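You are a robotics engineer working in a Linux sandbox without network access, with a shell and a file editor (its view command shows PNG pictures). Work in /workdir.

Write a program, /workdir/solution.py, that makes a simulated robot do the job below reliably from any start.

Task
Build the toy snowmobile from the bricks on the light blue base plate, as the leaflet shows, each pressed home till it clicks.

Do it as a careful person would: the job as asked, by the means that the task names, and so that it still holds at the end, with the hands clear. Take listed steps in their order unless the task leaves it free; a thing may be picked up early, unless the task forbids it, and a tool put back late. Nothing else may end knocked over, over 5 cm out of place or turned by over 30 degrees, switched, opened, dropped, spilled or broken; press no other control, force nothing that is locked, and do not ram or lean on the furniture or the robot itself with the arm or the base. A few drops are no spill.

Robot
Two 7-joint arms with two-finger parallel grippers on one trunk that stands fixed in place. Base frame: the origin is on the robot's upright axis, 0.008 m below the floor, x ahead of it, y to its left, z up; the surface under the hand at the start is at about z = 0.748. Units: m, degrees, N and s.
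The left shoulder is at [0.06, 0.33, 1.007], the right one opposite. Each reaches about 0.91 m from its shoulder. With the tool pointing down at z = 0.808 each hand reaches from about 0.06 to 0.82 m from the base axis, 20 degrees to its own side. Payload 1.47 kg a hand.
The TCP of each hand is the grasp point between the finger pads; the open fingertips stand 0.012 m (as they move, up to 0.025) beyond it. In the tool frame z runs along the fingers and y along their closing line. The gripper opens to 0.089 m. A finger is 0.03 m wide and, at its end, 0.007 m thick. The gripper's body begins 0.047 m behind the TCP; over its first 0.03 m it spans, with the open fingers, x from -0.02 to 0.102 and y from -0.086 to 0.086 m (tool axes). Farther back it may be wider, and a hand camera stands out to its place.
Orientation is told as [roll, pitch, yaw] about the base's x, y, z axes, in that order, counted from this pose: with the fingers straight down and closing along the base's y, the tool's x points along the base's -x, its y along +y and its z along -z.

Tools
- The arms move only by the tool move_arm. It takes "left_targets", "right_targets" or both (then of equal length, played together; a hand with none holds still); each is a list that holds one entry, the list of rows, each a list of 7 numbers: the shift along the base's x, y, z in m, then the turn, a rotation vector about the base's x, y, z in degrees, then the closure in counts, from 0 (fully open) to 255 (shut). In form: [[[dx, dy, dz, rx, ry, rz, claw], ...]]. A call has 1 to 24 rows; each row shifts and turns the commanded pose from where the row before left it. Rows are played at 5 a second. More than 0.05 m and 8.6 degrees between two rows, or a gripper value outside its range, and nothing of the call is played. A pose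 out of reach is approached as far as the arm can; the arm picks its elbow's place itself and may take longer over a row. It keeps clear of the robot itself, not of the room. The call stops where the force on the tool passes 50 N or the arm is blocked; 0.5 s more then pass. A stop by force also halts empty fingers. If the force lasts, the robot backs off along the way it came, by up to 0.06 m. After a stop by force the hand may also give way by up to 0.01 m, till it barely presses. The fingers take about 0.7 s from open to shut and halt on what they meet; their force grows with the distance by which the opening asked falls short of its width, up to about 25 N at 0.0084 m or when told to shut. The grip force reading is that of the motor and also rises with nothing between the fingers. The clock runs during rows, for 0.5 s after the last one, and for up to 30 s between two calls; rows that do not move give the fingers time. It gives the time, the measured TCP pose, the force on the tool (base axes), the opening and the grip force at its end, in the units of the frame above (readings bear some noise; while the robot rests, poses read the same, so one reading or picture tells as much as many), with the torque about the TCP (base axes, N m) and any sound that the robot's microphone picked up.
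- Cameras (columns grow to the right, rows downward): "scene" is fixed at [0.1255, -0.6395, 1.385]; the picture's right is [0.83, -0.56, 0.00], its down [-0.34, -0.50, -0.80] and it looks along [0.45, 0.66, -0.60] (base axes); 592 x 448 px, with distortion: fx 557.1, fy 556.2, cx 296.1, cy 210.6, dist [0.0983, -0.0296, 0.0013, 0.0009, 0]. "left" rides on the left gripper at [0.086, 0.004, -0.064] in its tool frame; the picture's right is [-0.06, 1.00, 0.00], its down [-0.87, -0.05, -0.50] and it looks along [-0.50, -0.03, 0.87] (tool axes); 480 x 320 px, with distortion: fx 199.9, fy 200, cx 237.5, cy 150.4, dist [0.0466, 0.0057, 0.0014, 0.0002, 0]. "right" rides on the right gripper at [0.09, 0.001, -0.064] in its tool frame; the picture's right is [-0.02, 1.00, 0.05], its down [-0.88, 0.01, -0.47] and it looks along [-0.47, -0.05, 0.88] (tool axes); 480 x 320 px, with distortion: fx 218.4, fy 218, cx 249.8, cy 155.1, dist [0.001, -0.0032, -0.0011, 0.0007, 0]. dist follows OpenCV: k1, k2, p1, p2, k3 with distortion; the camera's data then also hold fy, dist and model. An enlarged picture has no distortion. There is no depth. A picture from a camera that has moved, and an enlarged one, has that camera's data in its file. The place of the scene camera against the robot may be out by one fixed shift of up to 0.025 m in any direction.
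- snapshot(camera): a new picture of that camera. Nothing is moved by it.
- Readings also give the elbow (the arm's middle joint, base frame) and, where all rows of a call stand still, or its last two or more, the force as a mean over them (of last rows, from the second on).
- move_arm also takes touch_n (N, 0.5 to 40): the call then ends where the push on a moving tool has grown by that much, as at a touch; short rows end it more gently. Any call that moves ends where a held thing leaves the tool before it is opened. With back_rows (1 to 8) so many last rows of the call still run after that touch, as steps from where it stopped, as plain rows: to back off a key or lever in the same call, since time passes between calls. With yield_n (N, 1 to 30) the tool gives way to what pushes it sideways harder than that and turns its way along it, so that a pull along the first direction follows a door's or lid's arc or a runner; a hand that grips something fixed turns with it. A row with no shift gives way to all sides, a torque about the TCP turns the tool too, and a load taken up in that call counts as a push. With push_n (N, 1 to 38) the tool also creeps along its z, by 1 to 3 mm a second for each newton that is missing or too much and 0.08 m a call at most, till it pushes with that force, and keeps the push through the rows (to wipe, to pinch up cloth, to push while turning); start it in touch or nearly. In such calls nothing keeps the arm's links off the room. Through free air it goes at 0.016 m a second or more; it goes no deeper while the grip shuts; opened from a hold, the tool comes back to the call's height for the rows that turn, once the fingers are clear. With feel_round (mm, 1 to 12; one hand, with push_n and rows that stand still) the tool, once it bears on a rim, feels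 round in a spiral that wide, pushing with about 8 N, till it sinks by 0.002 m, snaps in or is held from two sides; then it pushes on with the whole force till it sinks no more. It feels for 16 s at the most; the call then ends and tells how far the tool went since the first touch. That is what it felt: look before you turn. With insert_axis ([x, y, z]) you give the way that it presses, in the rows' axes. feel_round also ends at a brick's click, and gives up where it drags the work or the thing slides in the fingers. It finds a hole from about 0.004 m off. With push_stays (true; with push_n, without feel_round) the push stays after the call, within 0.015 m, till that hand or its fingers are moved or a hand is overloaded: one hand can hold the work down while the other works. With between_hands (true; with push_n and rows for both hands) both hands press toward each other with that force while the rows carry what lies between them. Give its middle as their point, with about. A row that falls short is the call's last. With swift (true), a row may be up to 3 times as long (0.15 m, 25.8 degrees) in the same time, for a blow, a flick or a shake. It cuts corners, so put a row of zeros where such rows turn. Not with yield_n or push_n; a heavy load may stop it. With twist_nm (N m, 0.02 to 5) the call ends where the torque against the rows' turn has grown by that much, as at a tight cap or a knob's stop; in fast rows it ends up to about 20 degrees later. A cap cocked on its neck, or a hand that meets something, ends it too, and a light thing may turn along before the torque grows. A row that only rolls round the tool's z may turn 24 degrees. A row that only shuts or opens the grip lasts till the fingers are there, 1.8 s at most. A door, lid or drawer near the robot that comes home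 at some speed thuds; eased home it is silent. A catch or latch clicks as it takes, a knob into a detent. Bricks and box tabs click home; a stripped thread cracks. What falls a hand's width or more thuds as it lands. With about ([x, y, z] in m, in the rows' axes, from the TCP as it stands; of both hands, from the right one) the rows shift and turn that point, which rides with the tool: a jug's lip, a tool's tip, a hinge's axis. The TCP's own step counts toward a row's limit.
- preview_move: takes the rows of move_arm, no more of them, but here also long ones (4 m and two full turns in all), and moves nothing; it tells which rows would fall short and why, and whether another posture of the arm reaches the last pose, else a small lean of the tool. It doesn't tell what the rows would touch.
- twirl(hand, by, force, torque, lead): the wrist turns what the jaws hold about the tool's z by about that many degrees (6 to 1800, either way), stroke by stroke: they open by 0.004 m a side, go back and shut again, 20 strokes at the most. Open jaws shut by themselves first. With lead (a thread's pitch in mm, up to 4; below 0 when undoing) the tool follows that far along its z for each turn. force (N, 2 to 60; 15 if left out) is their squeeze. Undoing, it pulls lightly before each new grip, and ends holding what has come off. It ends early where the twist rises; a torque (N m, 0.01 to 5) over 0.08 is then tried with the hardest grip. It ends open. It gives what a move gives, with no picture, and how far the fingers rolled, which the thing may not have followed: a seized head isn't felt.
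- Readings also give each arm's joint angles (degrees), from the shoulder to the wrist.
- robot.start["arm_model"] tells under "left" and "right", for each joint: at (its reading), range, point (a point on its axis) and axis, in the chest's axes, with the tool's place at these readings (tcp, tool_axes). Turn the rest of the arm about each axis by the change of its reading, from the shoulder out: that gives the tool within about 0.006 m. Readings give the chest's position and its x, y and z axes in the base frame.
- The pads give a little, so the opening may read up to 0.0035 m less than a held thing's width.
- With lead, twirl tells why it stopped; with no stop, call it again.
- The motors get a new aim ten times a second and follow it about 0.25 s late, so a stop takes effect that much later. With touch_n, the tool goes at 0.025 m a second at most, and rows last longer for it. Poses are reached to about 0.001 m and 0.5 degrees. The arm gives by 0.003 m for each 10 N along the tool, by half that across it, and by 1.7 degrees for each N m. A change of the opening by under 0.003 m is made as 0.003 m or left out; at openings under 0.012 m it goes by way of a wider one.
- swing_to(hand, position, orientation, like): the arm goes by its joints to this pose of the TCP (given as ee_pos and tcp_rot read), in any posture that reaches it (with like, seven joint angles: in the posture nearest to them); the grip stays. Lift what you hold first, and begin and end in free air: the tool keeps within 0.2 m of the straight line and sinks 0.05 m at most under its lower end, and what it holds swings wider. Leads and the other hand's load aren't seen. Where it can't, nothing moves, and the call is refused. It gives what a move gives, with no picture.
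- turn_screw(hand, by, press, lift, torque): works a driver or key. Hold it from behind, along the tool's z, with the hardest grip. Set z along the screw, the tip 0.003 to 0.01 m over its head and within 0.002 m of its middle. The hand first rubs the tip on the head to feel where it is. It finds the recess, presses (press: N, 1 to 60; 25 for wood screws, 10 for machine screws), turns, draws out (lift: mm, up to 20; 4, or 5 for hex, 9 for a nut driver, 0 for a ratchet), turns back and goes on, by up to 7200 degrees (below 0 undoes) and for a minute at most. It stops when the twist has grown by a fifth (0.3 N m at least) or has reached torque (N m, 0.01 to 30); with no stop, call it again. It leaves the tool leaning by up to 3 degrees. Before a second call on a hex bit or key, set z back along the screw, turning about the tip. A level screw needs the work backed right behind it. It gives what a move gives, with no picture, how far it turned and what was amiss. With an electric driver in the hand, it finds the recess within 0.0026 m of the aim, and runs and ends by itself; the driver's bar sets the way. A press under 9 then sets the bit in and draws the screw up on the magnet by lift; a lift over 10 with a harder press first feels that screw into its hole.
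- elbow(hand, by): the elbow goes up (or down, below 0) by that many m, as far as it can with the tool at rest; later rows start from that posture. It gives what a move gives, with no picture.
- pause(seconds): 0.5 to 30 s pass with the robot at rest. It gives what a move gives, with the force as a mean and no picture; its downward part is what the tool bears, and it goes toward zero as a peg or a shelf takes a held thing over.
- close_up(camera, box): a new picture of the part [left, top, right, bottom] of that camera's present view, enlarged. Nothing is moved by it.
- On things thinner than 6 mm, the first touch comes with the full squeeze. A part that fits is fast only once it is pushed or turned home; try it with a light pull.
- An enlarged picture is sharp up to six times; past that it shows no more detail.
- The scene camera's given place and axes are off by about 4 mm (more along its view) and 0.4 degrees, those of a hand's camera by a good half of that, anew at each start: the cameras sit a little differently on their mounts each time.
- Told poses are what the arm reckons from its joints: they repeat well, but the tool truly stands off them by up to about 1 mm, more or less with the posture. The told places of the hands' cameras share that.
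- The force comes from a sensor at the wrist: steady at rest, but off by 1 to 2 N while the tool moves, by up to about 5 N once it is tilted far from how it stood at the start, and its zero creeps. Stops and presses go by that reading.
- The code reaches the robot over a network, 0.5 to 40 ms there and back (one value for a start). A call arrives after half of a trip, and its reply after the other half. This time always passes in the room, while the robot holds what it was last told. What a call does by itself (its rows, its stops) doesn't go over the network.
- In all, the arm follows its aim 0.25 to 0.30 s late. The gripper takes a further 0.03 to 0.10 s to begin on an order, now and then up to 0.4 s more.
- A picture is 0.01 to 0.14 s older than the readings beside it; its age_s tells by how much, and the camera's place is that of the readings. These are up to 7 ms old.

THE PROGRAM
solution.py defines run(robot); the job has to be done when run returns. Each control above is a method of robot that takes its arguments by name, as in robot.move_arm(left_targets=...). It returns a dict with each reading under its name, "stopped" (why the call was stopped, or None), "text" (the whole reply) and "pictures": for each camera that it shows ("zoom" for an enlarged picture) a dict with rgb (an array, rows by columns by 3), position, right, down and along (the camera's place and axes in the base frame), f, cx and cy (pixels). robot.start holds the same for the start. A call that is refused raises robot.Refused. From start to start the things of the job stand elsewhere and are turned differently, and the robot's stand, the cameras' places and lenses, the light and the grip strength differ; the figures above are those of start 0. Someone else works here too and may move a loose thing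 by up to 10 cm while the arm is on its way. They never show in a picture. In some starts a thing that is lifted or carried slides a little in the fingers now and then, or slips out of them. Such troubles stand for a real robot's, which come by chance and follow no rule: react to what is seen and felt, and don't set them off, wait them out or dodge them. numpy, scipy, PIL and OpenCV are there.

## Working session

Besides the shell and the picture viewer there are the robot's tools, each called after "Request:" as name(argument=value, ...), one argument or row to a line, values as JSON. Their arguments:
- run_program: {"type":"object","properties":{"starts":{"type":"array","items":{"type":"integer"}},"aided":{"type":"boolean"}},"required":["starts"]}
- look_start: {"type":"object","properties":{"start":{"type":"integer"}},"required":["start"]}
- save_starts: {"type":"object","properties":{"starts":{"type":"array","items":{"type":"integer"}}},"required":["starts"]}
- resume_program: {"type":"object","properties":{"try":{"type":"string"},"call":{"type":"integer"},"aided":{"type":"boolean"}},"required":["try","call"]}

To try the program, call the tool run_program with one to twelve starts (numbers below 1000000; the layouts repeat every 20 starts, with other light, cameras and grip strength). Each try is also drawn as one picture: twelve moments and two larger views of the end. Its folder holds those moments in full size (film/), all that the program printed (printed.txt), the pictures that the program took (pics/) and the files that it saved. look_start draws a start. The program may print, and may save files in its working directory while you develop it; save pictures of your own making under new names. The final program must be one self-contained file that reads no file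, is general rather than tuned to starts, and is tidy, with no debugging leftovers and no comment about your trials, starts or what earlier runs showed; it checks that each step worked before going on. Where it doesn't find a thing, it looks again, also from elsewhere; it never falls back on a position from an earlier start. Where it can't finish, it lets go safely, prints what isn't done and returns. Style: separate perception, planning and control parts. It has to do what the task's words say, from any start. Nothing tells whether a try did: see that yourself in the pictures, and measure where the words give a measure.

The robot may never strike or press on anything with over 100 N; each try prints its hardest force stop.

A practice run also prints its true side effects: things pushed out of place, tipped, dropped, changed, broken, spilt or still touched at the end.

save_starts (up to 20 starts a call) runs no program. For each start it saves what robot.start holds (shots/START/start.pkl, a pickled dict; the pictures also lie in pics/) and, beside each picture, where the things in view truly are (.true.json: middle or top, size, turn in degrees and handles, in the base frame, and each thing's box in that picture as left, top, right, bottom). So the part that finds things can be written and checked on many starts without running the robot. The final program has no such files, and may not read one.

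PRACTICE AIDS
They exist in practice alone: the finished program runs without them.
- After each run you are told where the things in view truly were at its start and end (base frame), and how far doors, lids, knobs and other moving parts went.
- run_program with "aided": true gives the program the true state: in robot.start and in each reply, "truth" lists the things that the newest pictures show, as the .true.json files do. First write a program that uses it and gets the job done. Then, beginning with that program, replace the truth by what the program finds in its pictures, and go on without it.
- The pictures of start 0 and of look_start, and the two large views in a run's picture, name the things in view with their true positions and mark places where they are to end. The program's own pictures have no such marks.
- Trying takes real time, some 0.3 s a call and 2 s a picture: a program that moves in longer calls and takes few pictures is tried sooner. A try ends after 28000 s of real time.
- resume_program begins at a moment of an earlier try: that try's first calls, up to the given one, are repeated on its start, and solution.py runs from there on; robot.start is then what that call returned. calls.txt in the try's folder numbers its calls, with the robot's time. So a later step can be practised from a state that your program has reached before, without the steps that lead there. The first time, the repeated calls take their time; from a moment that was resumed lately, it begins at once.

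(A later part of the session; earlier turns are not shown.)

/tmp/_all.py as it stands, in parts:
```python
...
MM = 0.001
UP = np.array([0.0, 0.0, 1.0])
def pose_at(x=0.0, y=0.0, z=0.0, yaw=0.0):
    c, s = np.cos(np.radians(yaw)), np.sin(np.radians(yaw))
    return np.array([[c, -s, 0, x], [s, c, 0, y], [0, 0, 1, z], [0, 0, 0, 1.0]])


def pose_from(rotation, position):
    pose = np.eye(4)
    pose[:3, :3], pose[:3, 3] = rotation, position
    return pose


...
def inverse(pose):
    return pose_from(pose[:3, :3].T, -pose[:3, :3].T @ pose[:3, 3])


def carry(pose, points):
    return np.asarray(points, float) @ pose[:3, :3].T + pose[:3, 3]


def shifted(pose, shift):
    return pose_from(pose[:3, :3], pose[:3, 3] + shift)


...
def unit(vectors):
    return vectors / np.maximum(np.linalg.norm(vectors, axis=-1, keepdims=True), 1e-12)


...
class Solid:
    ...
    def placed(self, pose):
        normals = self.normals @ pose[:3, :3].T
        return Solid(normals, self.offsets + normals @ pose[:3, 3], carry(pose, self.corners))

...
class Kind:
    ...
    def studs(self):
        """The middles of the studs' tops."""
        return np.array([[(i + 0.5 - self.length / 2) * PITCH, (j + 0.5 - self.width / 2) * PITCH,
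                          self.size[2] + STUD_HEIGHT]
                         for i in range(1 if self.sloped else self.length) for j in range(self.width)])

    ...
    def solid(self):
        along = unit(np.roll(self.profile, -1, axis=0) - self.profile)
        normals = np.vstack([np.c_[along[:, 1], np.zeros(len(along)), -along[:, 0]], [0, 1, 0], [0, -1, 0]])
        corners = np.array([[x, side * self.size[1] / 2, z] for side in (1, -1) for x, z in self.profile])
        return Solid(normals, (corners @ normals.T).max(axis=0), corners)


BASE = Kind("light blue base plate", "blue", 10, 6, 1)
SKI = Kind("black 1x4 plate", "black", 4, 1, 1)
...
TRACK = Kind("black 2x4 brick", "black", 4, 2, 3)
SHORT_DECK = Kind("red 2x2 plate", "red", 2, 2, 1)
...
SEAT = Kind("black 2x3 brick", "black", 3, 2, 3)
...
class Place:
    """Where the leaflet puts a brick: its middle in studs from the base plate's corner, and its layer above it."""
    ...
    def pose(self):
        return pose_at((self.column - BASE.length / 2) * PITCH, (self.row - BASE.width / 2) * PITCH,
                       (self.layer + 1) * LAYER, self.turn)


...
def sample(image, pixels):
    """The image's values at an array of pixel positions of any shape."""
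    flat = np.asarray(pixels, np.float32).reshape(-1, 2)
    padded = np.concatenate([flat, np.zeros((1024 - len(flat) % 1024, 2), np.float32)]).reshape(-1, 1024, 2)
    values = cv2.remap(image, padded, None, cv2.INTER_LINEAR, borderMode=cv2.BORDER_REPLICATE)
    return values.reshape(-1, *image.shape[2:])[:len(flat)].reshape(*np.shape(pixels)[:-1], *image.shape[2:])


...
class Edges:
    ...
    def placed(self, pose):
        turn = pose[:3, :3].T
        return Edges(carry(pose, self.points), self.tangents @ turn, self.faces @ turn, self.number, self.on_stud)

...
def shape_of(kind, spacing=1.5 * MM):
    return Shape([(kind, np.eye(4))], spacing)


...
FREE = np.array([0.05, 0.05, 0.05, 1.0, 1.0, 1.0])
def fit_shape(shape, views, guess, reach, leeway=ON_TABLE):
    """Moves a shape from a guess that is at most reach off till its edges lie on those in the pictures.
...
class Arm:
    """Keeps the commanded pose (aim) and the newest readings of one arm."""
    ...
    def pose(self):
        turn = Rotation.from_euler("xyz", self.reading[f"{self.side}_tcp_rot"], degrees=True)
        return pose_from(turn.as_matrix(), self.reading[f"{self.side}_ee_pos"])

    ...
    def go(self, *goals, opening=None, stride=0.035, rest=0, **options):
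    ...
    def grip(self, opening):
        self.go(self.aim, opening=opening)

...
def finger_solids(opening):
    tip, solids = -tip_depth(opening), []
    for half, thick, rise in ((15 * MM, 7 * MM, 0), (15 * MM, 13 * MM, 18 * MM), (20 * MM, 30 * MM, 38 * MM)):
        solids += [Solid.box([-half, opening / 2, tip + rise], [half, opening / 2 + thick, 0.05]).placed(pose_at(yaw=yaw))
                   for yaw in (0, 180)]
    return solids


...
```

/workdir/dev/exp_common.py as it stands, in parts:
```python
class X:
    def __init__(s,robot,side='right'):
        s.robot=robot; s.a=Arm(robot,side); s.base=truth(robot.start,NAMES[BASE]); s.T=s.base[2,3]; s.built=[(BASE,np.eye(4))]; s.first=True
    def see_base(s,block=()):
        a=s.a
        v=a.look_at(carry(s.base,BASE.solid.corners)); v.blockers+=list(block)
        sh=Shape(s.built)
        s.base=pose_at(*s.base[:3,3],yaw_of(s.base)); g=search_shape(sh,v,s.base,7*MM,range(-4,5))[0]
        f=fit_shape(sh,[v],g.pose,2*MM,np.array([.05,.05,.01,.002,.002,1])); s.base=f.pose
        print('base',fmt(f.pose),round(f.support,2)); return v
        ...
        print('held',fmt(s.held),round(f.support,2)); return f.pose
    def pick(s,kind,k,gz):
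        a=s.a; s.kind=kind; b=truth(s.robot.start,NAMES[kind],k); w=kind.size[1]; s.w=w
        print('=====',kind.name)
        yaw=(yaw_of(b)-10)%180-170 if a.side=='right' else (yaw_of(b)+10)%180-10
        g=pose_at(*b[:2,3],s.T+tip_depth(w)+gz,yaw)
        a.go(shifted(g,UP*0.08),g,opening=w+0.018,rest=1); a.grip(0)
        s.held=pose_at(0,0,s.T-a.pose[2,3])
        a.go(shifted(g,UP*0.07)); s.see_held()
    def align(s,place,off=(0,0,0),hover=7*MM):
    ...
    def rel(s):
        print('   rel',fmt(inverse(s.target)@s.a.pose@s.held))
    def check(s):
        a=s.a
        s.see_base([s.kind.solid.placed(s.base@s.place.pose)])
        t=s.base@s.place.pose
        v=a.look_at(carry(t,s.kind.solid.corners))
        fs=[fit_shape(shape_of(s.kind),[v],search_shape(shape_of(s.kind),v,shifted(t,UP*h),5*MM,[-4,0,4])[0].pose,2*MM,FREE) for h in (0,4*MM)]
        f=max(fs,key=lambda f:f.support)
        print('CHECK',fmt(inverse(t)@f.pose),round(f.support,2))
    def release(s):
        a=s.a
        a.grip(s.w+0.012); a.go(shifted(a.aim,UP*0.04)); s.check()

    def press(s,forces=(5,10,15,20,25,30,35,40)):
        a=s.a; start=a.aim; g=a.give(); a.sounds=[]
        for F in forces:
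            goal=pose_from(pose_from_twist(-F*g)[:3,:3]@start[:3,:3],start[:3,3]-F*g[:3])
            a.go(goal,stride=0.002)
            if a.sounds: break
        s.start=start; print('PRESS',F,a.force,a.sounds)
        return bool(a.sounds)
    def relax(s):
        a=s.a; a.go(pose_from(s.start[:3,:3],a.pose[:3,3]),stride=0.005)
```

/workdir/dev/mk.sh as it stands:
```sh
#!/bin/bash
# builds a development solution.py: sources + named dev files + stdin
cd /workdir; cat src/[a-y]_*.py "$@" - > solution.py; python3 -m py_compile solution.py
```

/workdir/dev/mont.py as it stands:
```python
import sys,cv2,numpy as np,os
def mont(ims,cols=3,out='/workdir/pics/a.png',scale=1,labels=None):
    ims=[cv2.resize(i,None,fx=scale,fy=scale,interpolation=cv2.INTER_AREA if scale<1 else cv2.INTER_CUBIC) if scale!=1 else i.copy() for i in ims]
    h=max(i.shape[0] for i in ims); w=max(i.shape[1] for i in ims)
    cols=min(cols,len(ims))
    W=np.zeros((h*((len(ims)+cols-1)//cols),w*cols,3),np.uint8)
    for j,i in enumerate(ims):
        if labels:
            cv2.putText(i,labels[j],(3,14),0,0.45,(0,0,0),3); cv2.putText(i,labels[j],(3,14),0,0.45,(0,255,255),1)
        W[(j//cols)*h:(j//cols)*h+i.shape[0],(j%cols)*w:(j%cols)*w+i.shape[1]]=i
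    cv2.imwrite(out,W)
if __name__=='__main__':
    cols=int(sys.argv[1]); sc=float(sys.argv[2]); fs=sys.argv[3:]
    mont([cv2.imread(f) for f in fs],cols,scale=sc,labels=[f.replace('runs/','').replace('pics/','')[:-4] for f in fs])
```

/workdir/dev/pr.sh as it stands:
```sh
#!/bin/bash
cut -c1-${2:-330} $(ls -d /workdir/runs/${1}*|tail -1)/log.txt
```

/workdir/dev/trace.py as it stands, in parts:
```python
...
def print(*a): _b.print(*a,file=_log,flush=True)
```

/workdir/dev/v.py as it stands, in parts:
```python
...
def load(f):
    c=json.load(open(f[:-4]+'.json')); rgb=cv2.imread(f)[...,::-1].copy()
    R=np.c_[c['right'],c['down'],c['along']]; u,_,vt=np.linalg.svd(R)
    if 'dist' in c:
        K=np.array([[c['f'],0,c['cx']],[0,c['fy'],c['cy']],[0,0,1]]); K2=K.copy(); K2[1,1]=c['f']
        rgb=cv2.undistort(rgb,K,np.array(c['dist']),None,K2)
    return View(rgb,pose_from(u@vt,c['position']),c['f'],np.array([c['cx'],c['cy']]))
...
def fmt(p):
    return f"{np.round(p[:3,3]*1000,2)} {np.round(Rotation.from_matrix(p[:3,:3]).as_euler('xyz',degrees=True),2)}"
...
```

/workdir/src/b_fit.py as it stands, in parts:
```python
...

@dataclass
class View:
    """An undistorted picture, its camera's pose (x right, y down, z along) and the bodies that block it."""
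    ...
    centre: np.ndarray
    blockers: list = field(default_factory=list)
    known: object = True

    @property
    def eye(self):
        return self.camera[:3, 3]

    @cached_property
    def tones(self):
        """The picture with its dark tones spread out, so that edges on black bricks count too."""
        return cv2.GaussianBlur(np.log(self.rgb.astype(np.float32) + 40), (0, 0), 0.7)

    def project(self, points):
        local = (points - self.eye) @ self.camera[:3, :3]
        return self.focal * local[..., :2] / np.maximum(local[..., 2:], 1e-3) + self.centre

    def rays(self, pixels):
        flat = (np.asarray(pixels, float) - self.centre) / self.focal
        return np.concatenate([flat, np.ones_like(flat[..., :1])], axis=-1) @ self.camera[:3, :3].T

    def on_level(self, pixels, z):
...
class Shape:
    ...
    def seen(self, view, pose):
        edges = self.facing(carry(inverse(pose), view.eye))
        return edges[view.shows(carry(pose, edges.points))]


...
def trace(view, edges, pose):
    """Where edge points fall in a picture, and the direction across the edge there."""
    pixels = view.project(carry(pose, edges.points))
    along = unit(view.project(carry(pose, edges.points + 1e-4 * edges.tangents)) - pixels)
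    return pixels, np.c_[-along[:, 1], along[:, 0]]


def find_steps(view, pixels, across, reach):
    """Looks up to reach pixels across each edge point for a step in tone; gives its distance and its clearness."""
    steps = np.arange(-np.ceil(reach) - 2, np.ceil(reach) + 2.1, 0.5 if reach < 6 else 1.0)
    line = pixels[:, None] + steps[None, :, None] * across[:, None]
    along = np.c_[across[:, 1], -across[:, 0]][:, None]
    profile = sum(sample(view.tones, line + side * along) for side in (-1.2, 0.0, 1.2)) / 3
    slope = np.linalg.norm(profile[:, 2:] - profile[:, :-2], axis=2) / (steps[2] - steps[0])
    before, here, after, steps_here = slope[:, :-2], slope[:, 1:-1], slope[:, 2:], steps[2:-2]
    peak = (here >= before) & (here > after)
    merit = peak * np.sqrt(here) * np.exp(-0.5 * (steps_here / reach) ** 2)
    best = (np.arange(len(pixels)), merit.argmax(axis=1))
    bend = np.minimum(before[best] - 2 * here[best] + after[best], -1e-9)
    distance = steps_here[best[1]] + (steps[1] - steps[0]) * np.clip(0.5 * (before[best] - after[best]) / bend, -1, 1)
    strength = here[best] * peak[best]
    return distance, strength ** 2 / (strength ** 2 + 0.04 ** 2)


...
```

View /workdir/pics/a.png

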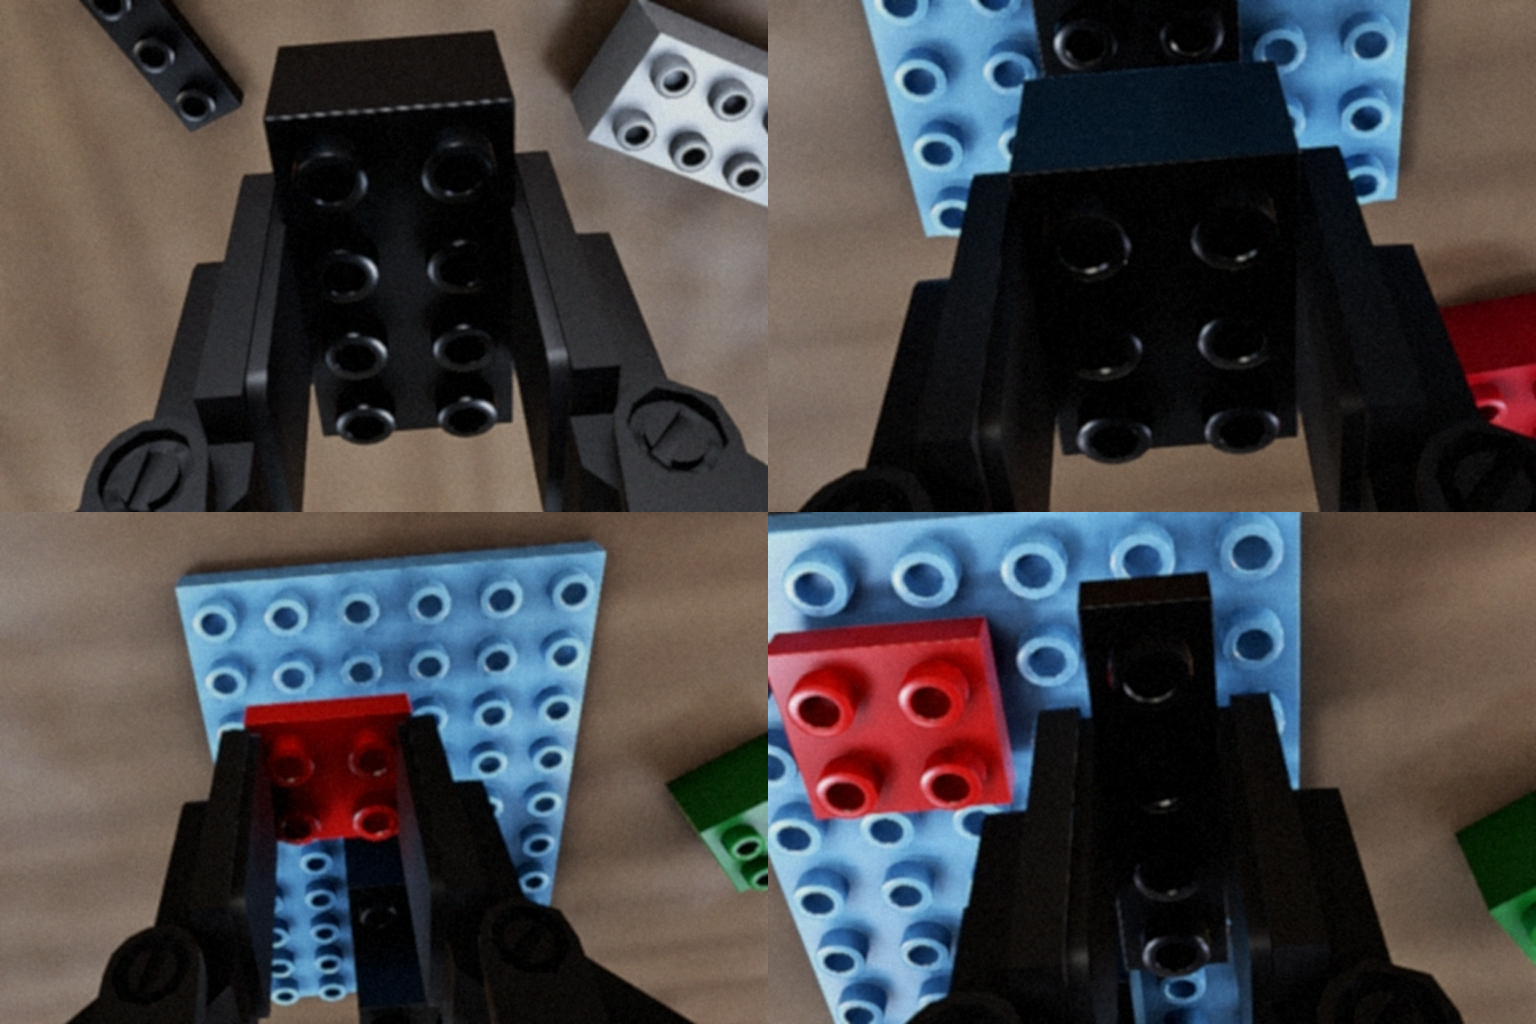

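```bash
cd /workdir && cat > /tmp/t.py <<'EOF'
exec(open('/workdir/dev/v.py').read())
import pickle
R='/workdir/runs/010_start20/pics/'
c=json.load(open(R+'005_zoom.json')); print(c.keys())
def hp(p,r): return pose_from(Rotation.from_euler('xyz',r,degrees=True).as_matrix(),np.array(p)*MM)
mount=inverse(hp([586.6,-257.9,847.8],[-0.3,0.0,-95.8]))@load(R+'005_zoom.png').camera
fs0=find_steps
def mk(g):
  def fs(view,pixels,across,reach):
    d,c=fs0(view,pixels,across,reach)
    if reach>3 or g is None: return d,c
    steps=np.arange(-3,3.1,0.5)
    line=pixels[:,None]+(d[:,None]+steps)[...,None]*across[:,None]
    along=np.c_[across[:,1],-across[:,0]][:,None]
    if not hasattr(view,'lin'): view.lin=cv2.GaussianBlur((view.rgb.astype(np.float32)/255)**g,(0,0),0.7)
    prof=sum(sample(view.lin,line+s*along) for s in (-1.2,0,1.2))
    sl=prof[:,2:]-prof[:,:-2]; sl=np.einsum('nsk,nk->ns',sl,unit(sl[:,5])).clip(0)
    w=(sl-0.5*sl.max(axis=1,keepdims=True)).clip(0)+1e-9
    return d+(w*steps[1:-1]).sum(1)/w.sum(1),c
  return fs
for g in (None,1.0,2.2):
    find_steps=mk(g); print('gamma',g)
    for n,kind,h,w,zp in (('005',TRACK,(-2,.9,-34),31.7,778.7),('007',TRACK,(-2,.9,-34),31.7,778.7),('062',SEAT,(-1.6,.9,-34),31.7,778.2),('077',SEAT,(-1.6,.9,-34),31.7,778.2),('129',SHORT_DECK,(-.5,.9,-35),25.3,779.1),('132',SHORT_DECK,(-.5,.9,-35),25.3,779.1),('153',SKI,(-1,.8,-30.5),15.6,774.1),('155',SKI,(-1,.8,-30.5),15.6,774.1)):
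        if n=='062': n='059'
        if n=='077': n='061'
        v=load(R+n+'_zoom.png'); hand=v.camera@inverse(mount); v.blockers=[s.placed(hand@pose_at(-.003,.0009,-.0027)) for s in finger_solids(w*MM)]
        f=fit_shape(shape_of(kind),[v],hand@pose_at(*np.array(h)*MM),1*MM,FREE); f=fit_shape(shape_of(kind),[v],f.pose,.5*MM,FREE)
        H=inverse(hand)@f.pose
        print(n,kind.name,fmt(H),round(f.support,2),'table',round(zp+H[2,3]*1000,2))
    for n in ('008','024','039'):
        v=load(R+n+'_zoom.png'); hand=v.camera@inverse(mount); v.blockers=[s.placed(hand@pose_at(-.003,.0009,-.0027)) for s in finger_solids(31.7*MM)]+[TRACK.solid.placed(hand@pose_at(-.002,.001,-.034))]
        f=fit_shape(shape_of(BASE),[v],pose_at(.5061,-.061,.7453,172.64),1*MM,FREE); print(n,fmt(f.pose),f.support)
EOF
python3 /tmp/t.py
```

```text
dict_keys(['position', 'right', 'down', 'along', 'f', 'cx', 'cy', 'age_s'])
gamma None
005 black 2x4 brick [ -2.45   0.61 -34.05] [0.12 0.53 0.16] 0.7 table 744.65
007 black 2x4 brick [ -2.33   0.56 -34.2 ] [0.15 0.44 0.1 ] 0.64 table 744.5
059 black 2x3 brick [ -2.1    0.47 -33.7 ] [-0.25  0.7   0.02] 0.62 table 744.5
061 black 2x3 brick [ -1.88   0.45 -33.94] [-0.29  0.56 -0.02] 0.6 table 744.26
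129 red 2x2 plate [ -0.72   0.59 -35.13] [-0.5   0.08 -0.12] 0.69 table 743.97
132 red 2x2 plate [ -0.5    0.58 -35.11] [-0.23 -0.6   0.04] 0.67 table 743.99
153 black 1x4 plate [ -1.6    0.48 -30.08] [-0.49 -0.26  0.17] 0.68 table 744.02
155 black 1x4 plate [ -1.18   0.23 -30.53] [-1.65 -0.59 -0.16] 0.58 table 743.57
008 [505.98 -60.97 745.41] [  0.04  -0.51 172.63] 0.7503943239326729
024 [505.93 -60.95 745.68] [  0.07  -0.41 172.69] 0.7262900438815427
039 [505.7  -60.84 745.68] [  0.13  -0.41 172.72] 0.7286271996964607
gamma 1.0
005 black 2x4 brick [ -2.66   0.59 -33.84] [0.05 0.57 0.1 ] 0.68 table 744.86
007 black 2x4 brick [ -2.58   0.57 -33.98] [0.16 0.55 0.13] 0.64 table 744.72
059 black 2x3 brick [ -2.39   0.49 -33.44] [-0.18  0.82  0.02] 0.63 table 744.76
061 black 2x3 brick [ -2.28   0.51 -33.57] [-0.24  0.73  0.09] 0.57 table 744.63
129 red 2x2 plate [ -1.07   0.59 -34.77] [-0.3   0.31  0.03] 0.74 table 744.33
132 red 2x2 plate [ -0.82   0.62 -34.87] [ 0.06 -0.38  0.24] 0.68 table 744.23
153 black 1x4 plate [ -1.95   0.47 -29.7 ] [-0.53 -0.05  0.11] 0.67 table 744.4
155 black 1x4 plate [ -1.73   0.35 -29.84] [-0.82  0.05 -0.12] 0.59 table 744.26
008 [506.   -60.97 745.24] [  0.05  -0.58 172.64] 0.8068077969542418
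024 [505.96 -60.94 745.53] [  0.05  -0.46 172.7 ] 0.7876357525793327
039 [505.72 -60.84 745.51] [  0.07  -0.51 172.72] 0.7905844731736725
gamma 2.2
005 black 2x4 brick [ -2.95   0.58 -33.54] [0.05 0.63 0.07] 0.64 table 745.16
007 black 2x4 brick [ -2.79   0.59 -33.73] [0.21 0.29 0.14] 0.63 table 744.97
059 black 2x3 brick [ -2.74   0.53 -33.1 ] [-0.19  0.93  0.07] 0.62 table 745.1
061 black 2x3 brick [ -2.81   0.53 -33.13] [-0.17  0.76  0.08] 0.58 table 745.07
129 red 2x2 plate [ -1.52   0.58 -34.33] [-0.16  0.51  0.17] 0.73 table 744.77
132 red 2x2 plate [ -1.6    0.57 -34.16] [0.05 0.63 0.33] 0.69 table 744.94
153 black 1x4 plate [ -2.52   0.47 -29.07] [-0.69  0.37  0.04] 0.66 table 745.03
155 black 1x4 plate [ -2.65   0.36 -28.97] [-1.36  0.79 -0.06] 0.58 table 745.13
008 [506.06 -60.98 744.96] [  0.03  -0.61 172.66] 0.8610074355660621
024 [506.02 -60.97 745.24] [ -0.01  -0.52 172.7 ] 0.8511746179814348
039 [505.8  -60.87 745.2 ] [  0.01  -0.56 172.73] 0.8503738654441574
```

```bash
cd /workdir && python3 - <<'EOF'
s=open('src/b_fit.py').read()
s=s.replace('''    def project(self, points):''','''    @cached_property
    def light(self):
        """The picture in amounts of light; only there a blurred edge is steepest at its true place."""
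        return cv2.GaussianBlur((self.rgb.astype(np.float32) / 255) ** 2.2, (0, 0), 0.7)

    def project(self, points):''',1)
old=s[s.index("def find_steps("):s.index("@dataclass\nclass Fit")]
new='''def slopes_across(image, pixels, across, steps):
    """How fast the image changes on short lines across edge points, at all of the steps but the outermost."""
    line = pixels[:, None] + steps[None, :, None] * across[:, None]
    along = np.c_[across[:, 1], -across[:, 0]][:, None]
    profile = sum(sample(image, line + side * along) for side in (-1.2, 0.0, 1.2)) / 3
    return (profile[:, 2:] - profile[:, :-2]) / (steps[2] - steps[0])


def find_steps(view, pixels, across, reach):
    """Looks up to reach pixels across each edge point for a step in tone; gives its distance and its clearness."""
    steps = np.arange(-np.ceil(reach) - 2, np.ceil(reach) + 2.1, 0.5 if reach < 6 else 1.0)
    slope = np.linalg.norm(slopes_across(view.tones, pixels, across, steps), axis=2)
    before, here, after, steps_here = slope[:, :-2], slope[:, 1:-1], slope[:, 2:], steps[2:-2]
    peak = (here >= before) & (here > after)
    merit = peak * np.sqrt(here) * np.exp(-0.5 * (steps_here / reach) ** 2)
    best = (np.arange(len(pixels)), merit.argmax(axis=1))
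    distance, strength = steps_here[best[1]], here[best] * peak[best]
    if reach < 4:
        steps = np.arange(-3.5, 3.6, 0.5)
        slope = slopes_across(view.light, pixels + distance[:, None] * across, across, steps)
        slope = np.einsum("nsk,nk->ns", slope, unit(slope[:, slope.shape[1] // 2]))
        crest = (slope - 0.5 * slope.max(axis=1, keepdims=True)).clip(0) + 1e-9
        distance = distance + crest @ steps[1:-1] / crest.sum(axis=1)
    return distance, strength ** 2 / (strength ** 2 + 0.04 ** 2)


'''
s=s.replace(old,new)
open('src/b_fit.py','w').write(s)
EOF
cat > /tmp/t.py <<'EOF'
exec(open('/workdir/dev/v.py').read())
R='/workdir/runs/010_start20/pics/'
def hp(p,r): return pose_from(Rotation.from_euler('xyz',r,degrees=True).as_matrix(),np.array(p)*MM)
mount=inverse(hp([586.6,-257.9,847.8],[-0.3,0.0,-95.8]))@load(R+'005_zoom.png').camera
def resid(kind,v,pose):
    e=shape_of(kind).seen(v,pose); px,ac=trace(v,e,pose); d,c=find_steps(v,px,ac,2.5)
    out=np.zeros((len(e),3)); cls=np.zeros(len(e),int)
    for i,p in enumerate(e.points):
        if e.on_stud[i]:
            s=kind.studs[np.linalg.norm(kind.studs-p,axis=1).argmin()]; out[i]=unit(p-s); cls[i]=1 if np.linalg.norm(p-s)>3.6*MM else 3
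            cls[i]+= (pose[:3,:3]@out[i])@(v.eye-carry(pose,p))>0
        else:
            n=e.faces[i].sum(0); n[2]=0; out[i]=n; cls[i]=0 if p[2]>1e-4 else 5
    g=((v.project(carry(pose,e.points+out*MM))-px)*ac).sum(1)
    return {nm:(round(float(np.median((d/g)[(cls==k)&(c>.4)])),2),int(((cls==k)&(c>.4)).sum())) for k,nm in enumerate(['top','outfar','outnear','infar','innear','bottom']) if ((cls==k)&(c>.4)).any()}
for n,kind,h,w,zp in (('005',TRACK,(-2,.9,-34),31.7,778.7),('061',SEAT,(-1.6,.9,-34),31.7,778.2),('129',SHORT_DECK,(-.5,.9,-35),25.3,779.1),('132',SHORT_DECK,(-.5,.9,-35),25.3,779.1),('153',SKI,(-1,.8,-30.5),15.6,774.1),('155',SKI,(-1,.8,-30.5),15.6,774.1)):
    v=load(R+n+'_zoom.png'); hand=v.camera@inverse(mount); v.blockers=[s.placed(hand@pose_at(-.003,.0009,-.0027)) for s in finger_solids(w*MM)]
    f=fit_shape(shape_of(kind),[v],hand@pose_at(*np.array(h)*MM),1*MM,FREE); f=fit_shape(shape_of(kind),[v],f.pose,.5*MM,FREE)
    H=inverse(hand)@f.pose
    print(n,kind.name,fmt(H),round(f.support,2),'table',round(zp+H[2,3]*1000,2),resid(kind,v,f.pose))
for n in ('008','024'):
    v=load(R+n+'_zoom.png'); hand=v.camera@inverse(mount); v.blockers=[s.placed(hand@pose_at(-.003,.0009,-.0027)) for s in finger_solids(31.7*MM)]+[TRACK.solid.placed(hand@pose_at(-.002,.001,-.034))]
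    f=fit_shape(shape_of(BASE),[v],pose_at(.5061,-.061,.7453,172.64),1*MM,FREE); print(n,fmt(f.pose),f.support,resid(BASE,v,f.pose))
EOF
python3 /tmp/t.py
python3 - <<'EOF'
s=open('/workdir/dev/exp_common.py').read()
s=s.replace("np.array([.05,.05,.01,.002,.002,1])","np.array([.05,.05,.01,.02,.02,1])")
s=s.replace("def pick(s,kind,k,gz):","def pick(s,kind,k,gz,side=None):\n        if side: s.a=s.arms[side]")
s=s.replace("s.a=Arm(robot,side);","s.arms={k:Arm(robot,k) for k in ('left','right')}; s.a=s.arms[side];")
open('/workdir/dev/exp_common.py','w').write(s)
EOF
dev/mk.sh dev/trace.py dev/exp_common.py <<'EOF'
def run(robot):
    x=X(robot); a=x.a
    x.pick(SKI,1,1*MM)
    x.align(Place(0,SKI,8,1.5,0))
    x.release()
    a.grip(0.004)
    t=x.base@x.place.pose@pose_at(yaw=180)
    a.go(shifted(t,UP*(0.024+0.025)))
    a.go(shifted(t,UP*(0.024+0.008)),stride=0.001,touch_n=2)
    x.press(); x.relax()
    for i in range(3): a.go(shifted(t,UP*0.08),opening=0.04)
    x.check()
    for kind,k,gz,place,offs in ((TRACK,0,6,Place(0,TRACK,3,3,0),[(0,0,0)]),(SEAT,0,6,Place(0,SEAT,2.5,3,3),[(0,1.8,0),(0,1.3,0),(0,0.8,0),(0,0,0)]),(SHORT_DECK,0,4.4,Place(0,SHORT_DECK,8,4,0),[(0,0,0)])):
        x.pick(kind,k,gz*MM)
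        for off in offs:
            print('--- off',off)
            x.align(place,off)
            if a.opening<0.01: return
            ok=x.press((5,10,15,20,25,30,35)); x.rel(); x.relax(); x.rel()
            if ok: break
        x.release()
    r=robot.close_up(camera='right',box=[0,0,100,100]); print(r.keys())
EOF
```

```text
005 black 2x4 brick [ -2.96   0.58 -33.53] [0.06 0.64 0.07] 0.63 table 745.17 {'top': (-0.01, 118), 'outfar': (-0.16, 62), 'outnear': (-0.09, 62), 'infar': (0.31, 31), 'innear': (0.66, 32), 'bottom': (0.02, 21)}
061 black 2x3 brick [ -2.8    0.52 -33.14] [-0.19  0.78  0.08] 0.56 table 745.06 {'top': (-0.04, 99), 'outfar': (-0.04, 44), 'outnear': (-0.04, 43), 'infar': (0.27, 23), 'innear': (0.23, 19), 'bottom': (0.11, 21)}
129 red 2x2 plate [ -1.58   0.57 -34.28] [-0.2   0.56  0.15] 0.73 table 744.82 {'top': (0.0, 30), 'outfar': (-0.11, 29), 'outnear': (-0.01, 31), 'infar': (0.12, 16), 'innear': (0.03, 16), 'bottom': (-0.01, 21)}
132 red 2x2 plate [ -1.59   0.57 -34.17] [0.09 0.64 0.37] 0.69 table 744.93 {'top': (-0.02, 30), 'outfar': (-0.12, 29), 'outnear': (-0.02, 28), 'infar': (0.07, 16), 'innear': (0.06, 16), 'bottom': (0.02, 21)}
153 black 1x4 plate [ -2.51   0.46 -29.08] [-0.76  0.37  0.04] 0.65 table 745.02 {'top': (-0.01, 84), 'outfar': (-0.11, 36), 'outnear': (-0.66, 28), 'infar': (0.04, 20), 'innear': (-0.05, 12), 'bottom': (0.01, 10)}
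155 black 1x4 plate [ -2.64   0.37 -28.94] [-1.25  0.71 -0.05] 0.56 table 745.16 {'top': (-0.03, 83), 'outfar': (-0.06, 30), 'outnear': (-0.03, 22), 'infar': (0.28, 17), 'innear': (0.37, 8), 'bottom': (0.11, 10)}
008 [506.06 -60.98 744.96] [  0.05  -0.63 172.66] 0.8533929960703854 {'top': (-0.01, 167), 'outfar': (-0.05, 289), 'outnear': (-0.06, 266), 'infar': (-0.17, 138), 'innear': (-0.21, 137)}
024 [506.02 -60.97 745.23] [ -0.01  -0.54 172.7 ] 0.8436721148404058 {'top': (-0.01, 161), 'outfar': (-0.04, 288), 'outnear': (-0.05, 265), 'infar': (-0.18, 148), 'innear': (-0.21, 143)}
```

Request:
run_program(
  starts=[20],
  aided=true,
)

```text
start 20: the program ran to its end; ended at 118 s after 111 calls; force stops 0; side effects: none; picture: runs/011_start20/film.png
truly, at the start (base frame, m): light blue base plate middle [0.51, -0.061, 0.753], turned 173.0 degrees; black one-by-four building plate middle [0.419, 0.22, 0.753], turned 109.0 degrees; black one-by-four building plate middle [0.529, -0.244, 0.753], turned 109.0 degrees; grey two-by-four building plate middle [0.454, 0.316, 0.753], turned 106.0 degrees; black two-by-four brick middle [0.587, -0.258, 0.759], turned 84.0 degrees; grey two-by-four brick middle [0.663, -0.294, 0.759], turned -34.0 degrees; red two-by-six building plate middle [0.652, 0.303, 0.753], turned 104.0 degrees; red two-by-two building plate middle [0.413, -0.243, 0.753], turned 55.0 degrees; black two-by-three brick middle [0.42, -0.308, 0.759], turned 162.0 degrees; red two-by-two brick middle [0.647, -0.002, 0.759], turned 92.0 degrees; red two-by-three sloped brick middle [0.572, 0.243, 0.759], turned 163.0 degrees; white two-by-two sloped brick middle [0.644, 0.135, 0.759], turned 100.0 degrees; green two-by-two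 brick middle [0.519, 0.037, 0.759], turned 118.0 degrees; yellow two-by-two brick middle [0.52, 0.104, 0.759], turned -88.0 degrees; leaflet middle [0.834, 0.003, 0.88], turned -101.0 degrees
truly, at the end (base frame, m): light blue base plate middle [0.499, -0.068, 0.753], turned 173.0 degrees; black one-by-four building plate middle [0.419, 0.22, 0.753], turned 109.0 degrees; black one-by-four building plate middle [0.454, -0.039, 0.759], turned 173.0 degrees; grey two-by-four building plate middle [0.454, 0.316, 0.753], turned 106.0 degrees; black two-by-four brick middle [0.531, -0.072, 0.766], turned 173.0 degrees; grey two-by-four brick middle [0.663, -0.294, 0.759], turned -34.0 degrees; red two-by-six building plate middle [0.652, 0.303, 0.753], turned 104.0 degrees; red two-by-two building plate middle [0.449, -0.078, 0.759], turned 173.0 degrees; black two-by-three brick middle [0.539, -0.073, 0.785], turned 173.0 degrees; red two-by-two brick middle [0.647, -0.002, 0.759], turned 92.0 degrees; red two-by-three sloped brick middle [0.572, 0.243, 0.759], turned 163.0 degrees; white two-by-two sloped brick middle [0.644, 0.135, 0.759], turned 100.0 degrees; green two-by-two brick middle [0.519, 0.037, 0.759], turned 118.0 degrees; yellow two-by-two brick middle [0.52, 0.104, 0.759], turned -88.0 degrees; leaflet middle [0.834, 0.003, 0.88], turned -101.0 degrees
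```

```bash
cd /workdir && dev/pr.sh 011 200 | grep -v '^  \[.*w[0-9.]* *$'
```

```text
===== black 1x4 plate
held [ -1.88   0.81 -28.79] [-0.23  0.38  0.21] 0.65
held [ -2.04   0.89 -28.58] [0.59 0.7  0.24] 0.56
base [506.47 -60.87 743.45] [  0.06  -0.5  172.68] 0.78
   rel [0.33 0.41 7.17] [ 0.15  0.11 -0.25]
  [9] r [464.4 -31.4 783.4] [-0.5,-0.1,-7.8] d[0.6 0.4 0. ] F[0.4,0.1,-0.2] w15.6 {'touch_n': 2} STOP 
   rel [0.44 0.53 4.57] [ 0.15  0.11 -0.25]
base [506.1  -59.86 744.43] [ -0.05  -0.41 172.13] 0.81
CHECK [-0.74  0.14  2.51] [ 0.77  0.9  -0.  ] 0.8
  [16] r [461.8 -29.2 792.5] [-0.1,0.5,-7.8] d[-0.1  0.3  0. ] F[0.2,0.0,0.0] w3.5 {'touch_n': 2} STOP 
  [21] r [460.7 -29.3 788.7] [0.0,0.5,-8.0] d[ 5.6  5.2 11.8] F[2.6,3.5,15.8] w0.0   ['heard: click']
PRESS 25 [ 2.6  3.5 15.8] ['click']
  [22] r [461.5 -28.8 789.2] [0.1,0.6,-8.0] d[0. 0. 0.] F[0.5,0.3,0.5] w4.0  STOP ['stopped in row 3 (right hand): the held thing left the tool; the commanded pose is now the measured one']
base [504.53 -64.21 744.49] [ -0.07  -0.43 172.79] 0.82
CHECK [-0.9   0.18 -1.32] [ 0.9   0.95 -0.01] 0.8
===== black 2x4 brick
held [ -2.98   0.84 -33.61] [0.08 0.5  0.14] 0.63
--- off (0, 0, 0)
held [ -3.02   0.84 -33.65] [0.02 0.6  0.17] 0.59
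base [504.3  -64.54 745.08] [ -0.09  -0.53 172.79] 0.81
   rel [-0.28 -0.3   6.87] [-0.17 -0.03  0.19]
  [36] r [539.2 -69.9 788.2] [-0.1,-0.2,-7.2] d[ 0.2 -0.1  0. ] F[-0.3,-0.1,0.3] w31.7 {'touch_n': 2} STOP 
   rel [ 0.3  -0.14  3.37] [-0.17 -0.13  0.19]
  [42] r [538.1 -70.3 784.7] [0.1,-0.2,-7.2] d[ 8.3  4.5 16.9] F[4.5,2.1,21.8] w31.7   ['heard: click']
PRESS 30 [ 4.5  2.1 21.8] ['click']
   rel [-0.71 -0.56 -0.14] [ 0.03 -0.13  0.19]
   rel [-1.65 -0.78 -0.14] [ 0.03 -0.03  0.29]
base [502.   -65.36 744.84] [ -0.14  -0.47 173.03] 0.8
CHECK [-0.67 -0.06 -0.51] [0.1  0.52 0.01] 0.7
===== black 2x3 brick
held [ -1.46   0.81 -33.44] [0.05 1.01 0.04] 0.62
--- off (0, 1.8, 0)
held [ -1.49   0.85 -33.5 ] [-0.    0.97  0.14] 0.58
base [502.09 -65.47 745.15] [ -0.05  -0.54 173.06] 0.75
   rel [-0.58  2.07  6.91] [0.04 0.03 0.08]
  [56] r [543.  -69.1 808.1] [0.1,-0.4,-7.0] d[-0.4  0.5  0. ] F[0.2,-0.1,0.4] w31.7 {'touch_n': 2} STOP 
   rel [-0.48  2.27  4.21] [0.04 0.03 0.08]
PRESS 35 [ 1.1  0.4 30.8] []
   rel [-1.05  1.57  3.6 ] [-0.16 -0.07  0.07]
   rel [-1.51  1.15  3.6 ] [ 0.04  0.13 -0.02]
--- off (0, 1.3, 0)
held [ -1.5    0.8  -32.93] [-0.31  0.64  0.15] 0.56
base [501.24 -65.74 745.38] [ -0.08  -0.5  173.01] 0.75
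   rel [-0.2   1.39  6.54] [-0.29 -0.16  0.04]
  [69] r [542.4 -70.  807.6] [0.1,-0.3,-7.1] d[-0.2  0.6  0. ] F[0.0,0.4,0.2] w31.7 {'touch_n': 2} STOP 
   rel [-0.21  1.68  4.04] [-0.29 -0.16  0.04]
PRESS 35 [ 0.9  0.2 32.4] []
   rel [-0.64  0.74  3.74] [-0.09 -0.06  0.14]
   rel [-1.57  0.12  3.63] [-0.09 -0.06  0.24]
--- off (0, 0.8, 0)
held [ -1.48   0.85 -32.6 ] [-0.08  0.46  0.19] 0.54
base [500.5  -66.04 745.35] [ -0.07  -0.52 173.03] 0.76
   rel [-0.31  0.62  7.42] [ 0.15 -0.26  0.26]
  [82] r [541.7 -71.8 806.3] [0.2,0.0,-7.0] d[-0.2 -0.5  0. ] F[0.1,0.6,0.3] w31.7 {'touch_n': 2} STOP 
   rel [-0.14  0.29  3.12] [ 0.05 -0.06  0.16]
  [87] r [540.5 -72.2 803. ] [0.2,0.2,-7.0] d[ 6.   3.1 13.8] F[3.3,2.1,14.9] w31.7   ['heard: click']
PRESS 25 [ 3.3  2.1 14.9] ['click']
   rel [-1.37 -0.26 -0.18] [0.06 0.14 0.16]
   rel [-2.25 -0.58 -0.29] [-0.14  0.14  0.16]
base [497.8  -66.51 745.27] [ -0.03  -0.53 173.25] 0.78
CHECK [-0.71 -0.01 -0.72] [-0.01  0.82  0.07] 0.71
===== red 2x2 plate
held [ -1.76   0.89 -34.55] [0.2  0.69 0.12] 0.72
--- off (0, 0, 0)
held [ -1.87   0.89 -34.36] [0.41 0.99 0.2 ] 0.67
base [498.19 -66.35 744.51] [ -0.12  -0.4  173.19] 0.69
   rel [-0.57 -0.13  7.5 ] [ 0.09  0.09 -0.09]
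  [101] r [450.  -77.4 788.8] [-0.2,-0.5,-7.1] d[-0.1  0.1  0. ] F[-0.5,0.2,0.4] w25.3 {'touch_n': 2} STOP 
   rel [-0.17  0.11  3.2 ] [ 0.09  0.09 -0.09]
  [105] r [448.8 -78.3 785.7] [-0.4,-0.6,-7.1] d[4.3 2.8 8.6] F[3.1,1.4,11.7] w25.3   ['heard: click']
PRESS 20 [ 3.1  1.4 11.7] ['click']
   rel [-1.17 -1.06  0.09] [-0.11 -0.01 -0.1 ]
   rel [-1.59 -1.34  0.1 ] [-0.01  0.09 -0.1 ]
base [495.9  -67.24 744.49] [ -0.13  -0.39 172.96] 0.7
CHECK [ 0.06  0.27 -0.28] [ 0.34  0.54 -0.1 ] 0.83
dict_keys(['stopped', 'text', '3.29 times; it has an f, cx and cy of its own', 'truth', 'pictures'])
```

```bash
cd /workdir && python3 dev/mont.py 4 0.95 $(for i in $(seq 0 19); do ls shots/$i/pics/*right.png; done); python3 - <<'EOF'
import pickle,numpy as np
np.set_printoptions(suppress=True,precision=4,linewidth=200)
s=pickle.load(open('shots/0/start.pkl','rb'))
print([k for k in s]); print(s['pictures']['right'].keys())
for k in ('left','right'):
    m=s['arm_model'][k]
    for a in m: print(k,a,np.array(m[a]).tolist())
EOF
```

```text
['stopped', 'text', 't', 'left_ee_pos', 'left_tcp_rot', 'left_contact_force', 'left_moment', 'left_grip_width', 'left_finger_force', 'left_joint angles', 'left_elbow', 'right_ee_pos', 'right_tcp_rot', 'right_contact_force', 'right_moment', 'right_grip_width', 'right_finger_force', 'right_joint angles', 'right_elbow', 'chest position', 'chest axes', 'pictures', 'arm_model']
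dict_keys(['position', 'right', 'down', 'along', 'f', 'cx', 'cy', 'fy', 'dist', 'model', 'age_s', 'rgb'])
left at [67.68, -40.14, -38.88, 126.5, -23.87, 87.14, -142.61]
left range [[-175.0, 175.0], [-116.0, 118.0], [-175.0, 175.0], [-3.0, 181.0], [-175.0, 175.0], [-95.0, 178.0], [-175.0, 175.0]]
left point [[0.06, 0.33, 0.0], [0.06, 0.33, 0.0], [-0.0117, 0.5047, 0.224], [0.0306, 0.4883, 0.2503], [0.3245, 0.3037, 0.3035], [0.3245, 0.3037, 0.3035], [0.3848, 0.2576, 0.2064]]
left axis [[0.0, 0.0, -1.0], [0.9251, 0.3797, 0.0], [0.2448, -0.5964, -0.7645], [0.538, 0.7395, -0.4046], [-0.794, 0.6057, 0.0513], [0.6065, 0.7951, -0.0005], [0.0015, -0.0005, 1.0]]
left slides [False, False, False, False, False, False, False]
left tcp [0.3846, 0.2577, 0.0566]
left tool_axes [[-1.0, -0.0009, 0.0015], [-0.0009, 1.0, 0.0005], [-0.0015, 0.0005, -1.0]]
right at [43.03, -8.36, -13.82, 112.99, -2.06, 75.13, -150.14]
right range [[-175.0, 175.0], [-116.0, 118.0], [-175.0, 175.0], [-3.0, 181.0], [-175.0, 175.0], [-95.0, 178.0], [-175.0, 175.0]]
right point [[0.06, -0.33, 0.0], [0.06, -0.33, 0.0], [0.0288, -0.3591, 0.2899], [0.0743, -0.3338, 0.2973], [0.3799, -0.1614, 0.2844], [0.3799, -0.1614, 0.2844], [0.4458, -0.1236, 0.1874]]
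right axis [[0.0, 0.0, 1.0], [-0.6823, 0.731, 0.0], [-0.1063, -0.0993, 0.9894], [-0.4898, 0.8711, 0.0347], [0.8381, 0.4815, -0.2564], [-0.4981, 0.8671, 0.0], [0.0002, 0.0001, -1.0]]
right slides [False, False, False, False, False, False, False]
right tcp [0.4459, -0.1236, 0.0376]
right tool_axes [[-1.0, -0.0003, -0.0002], [-0.0003, 1.0, 0.0001], [0.0002, 0.0001, -1.0]]
```

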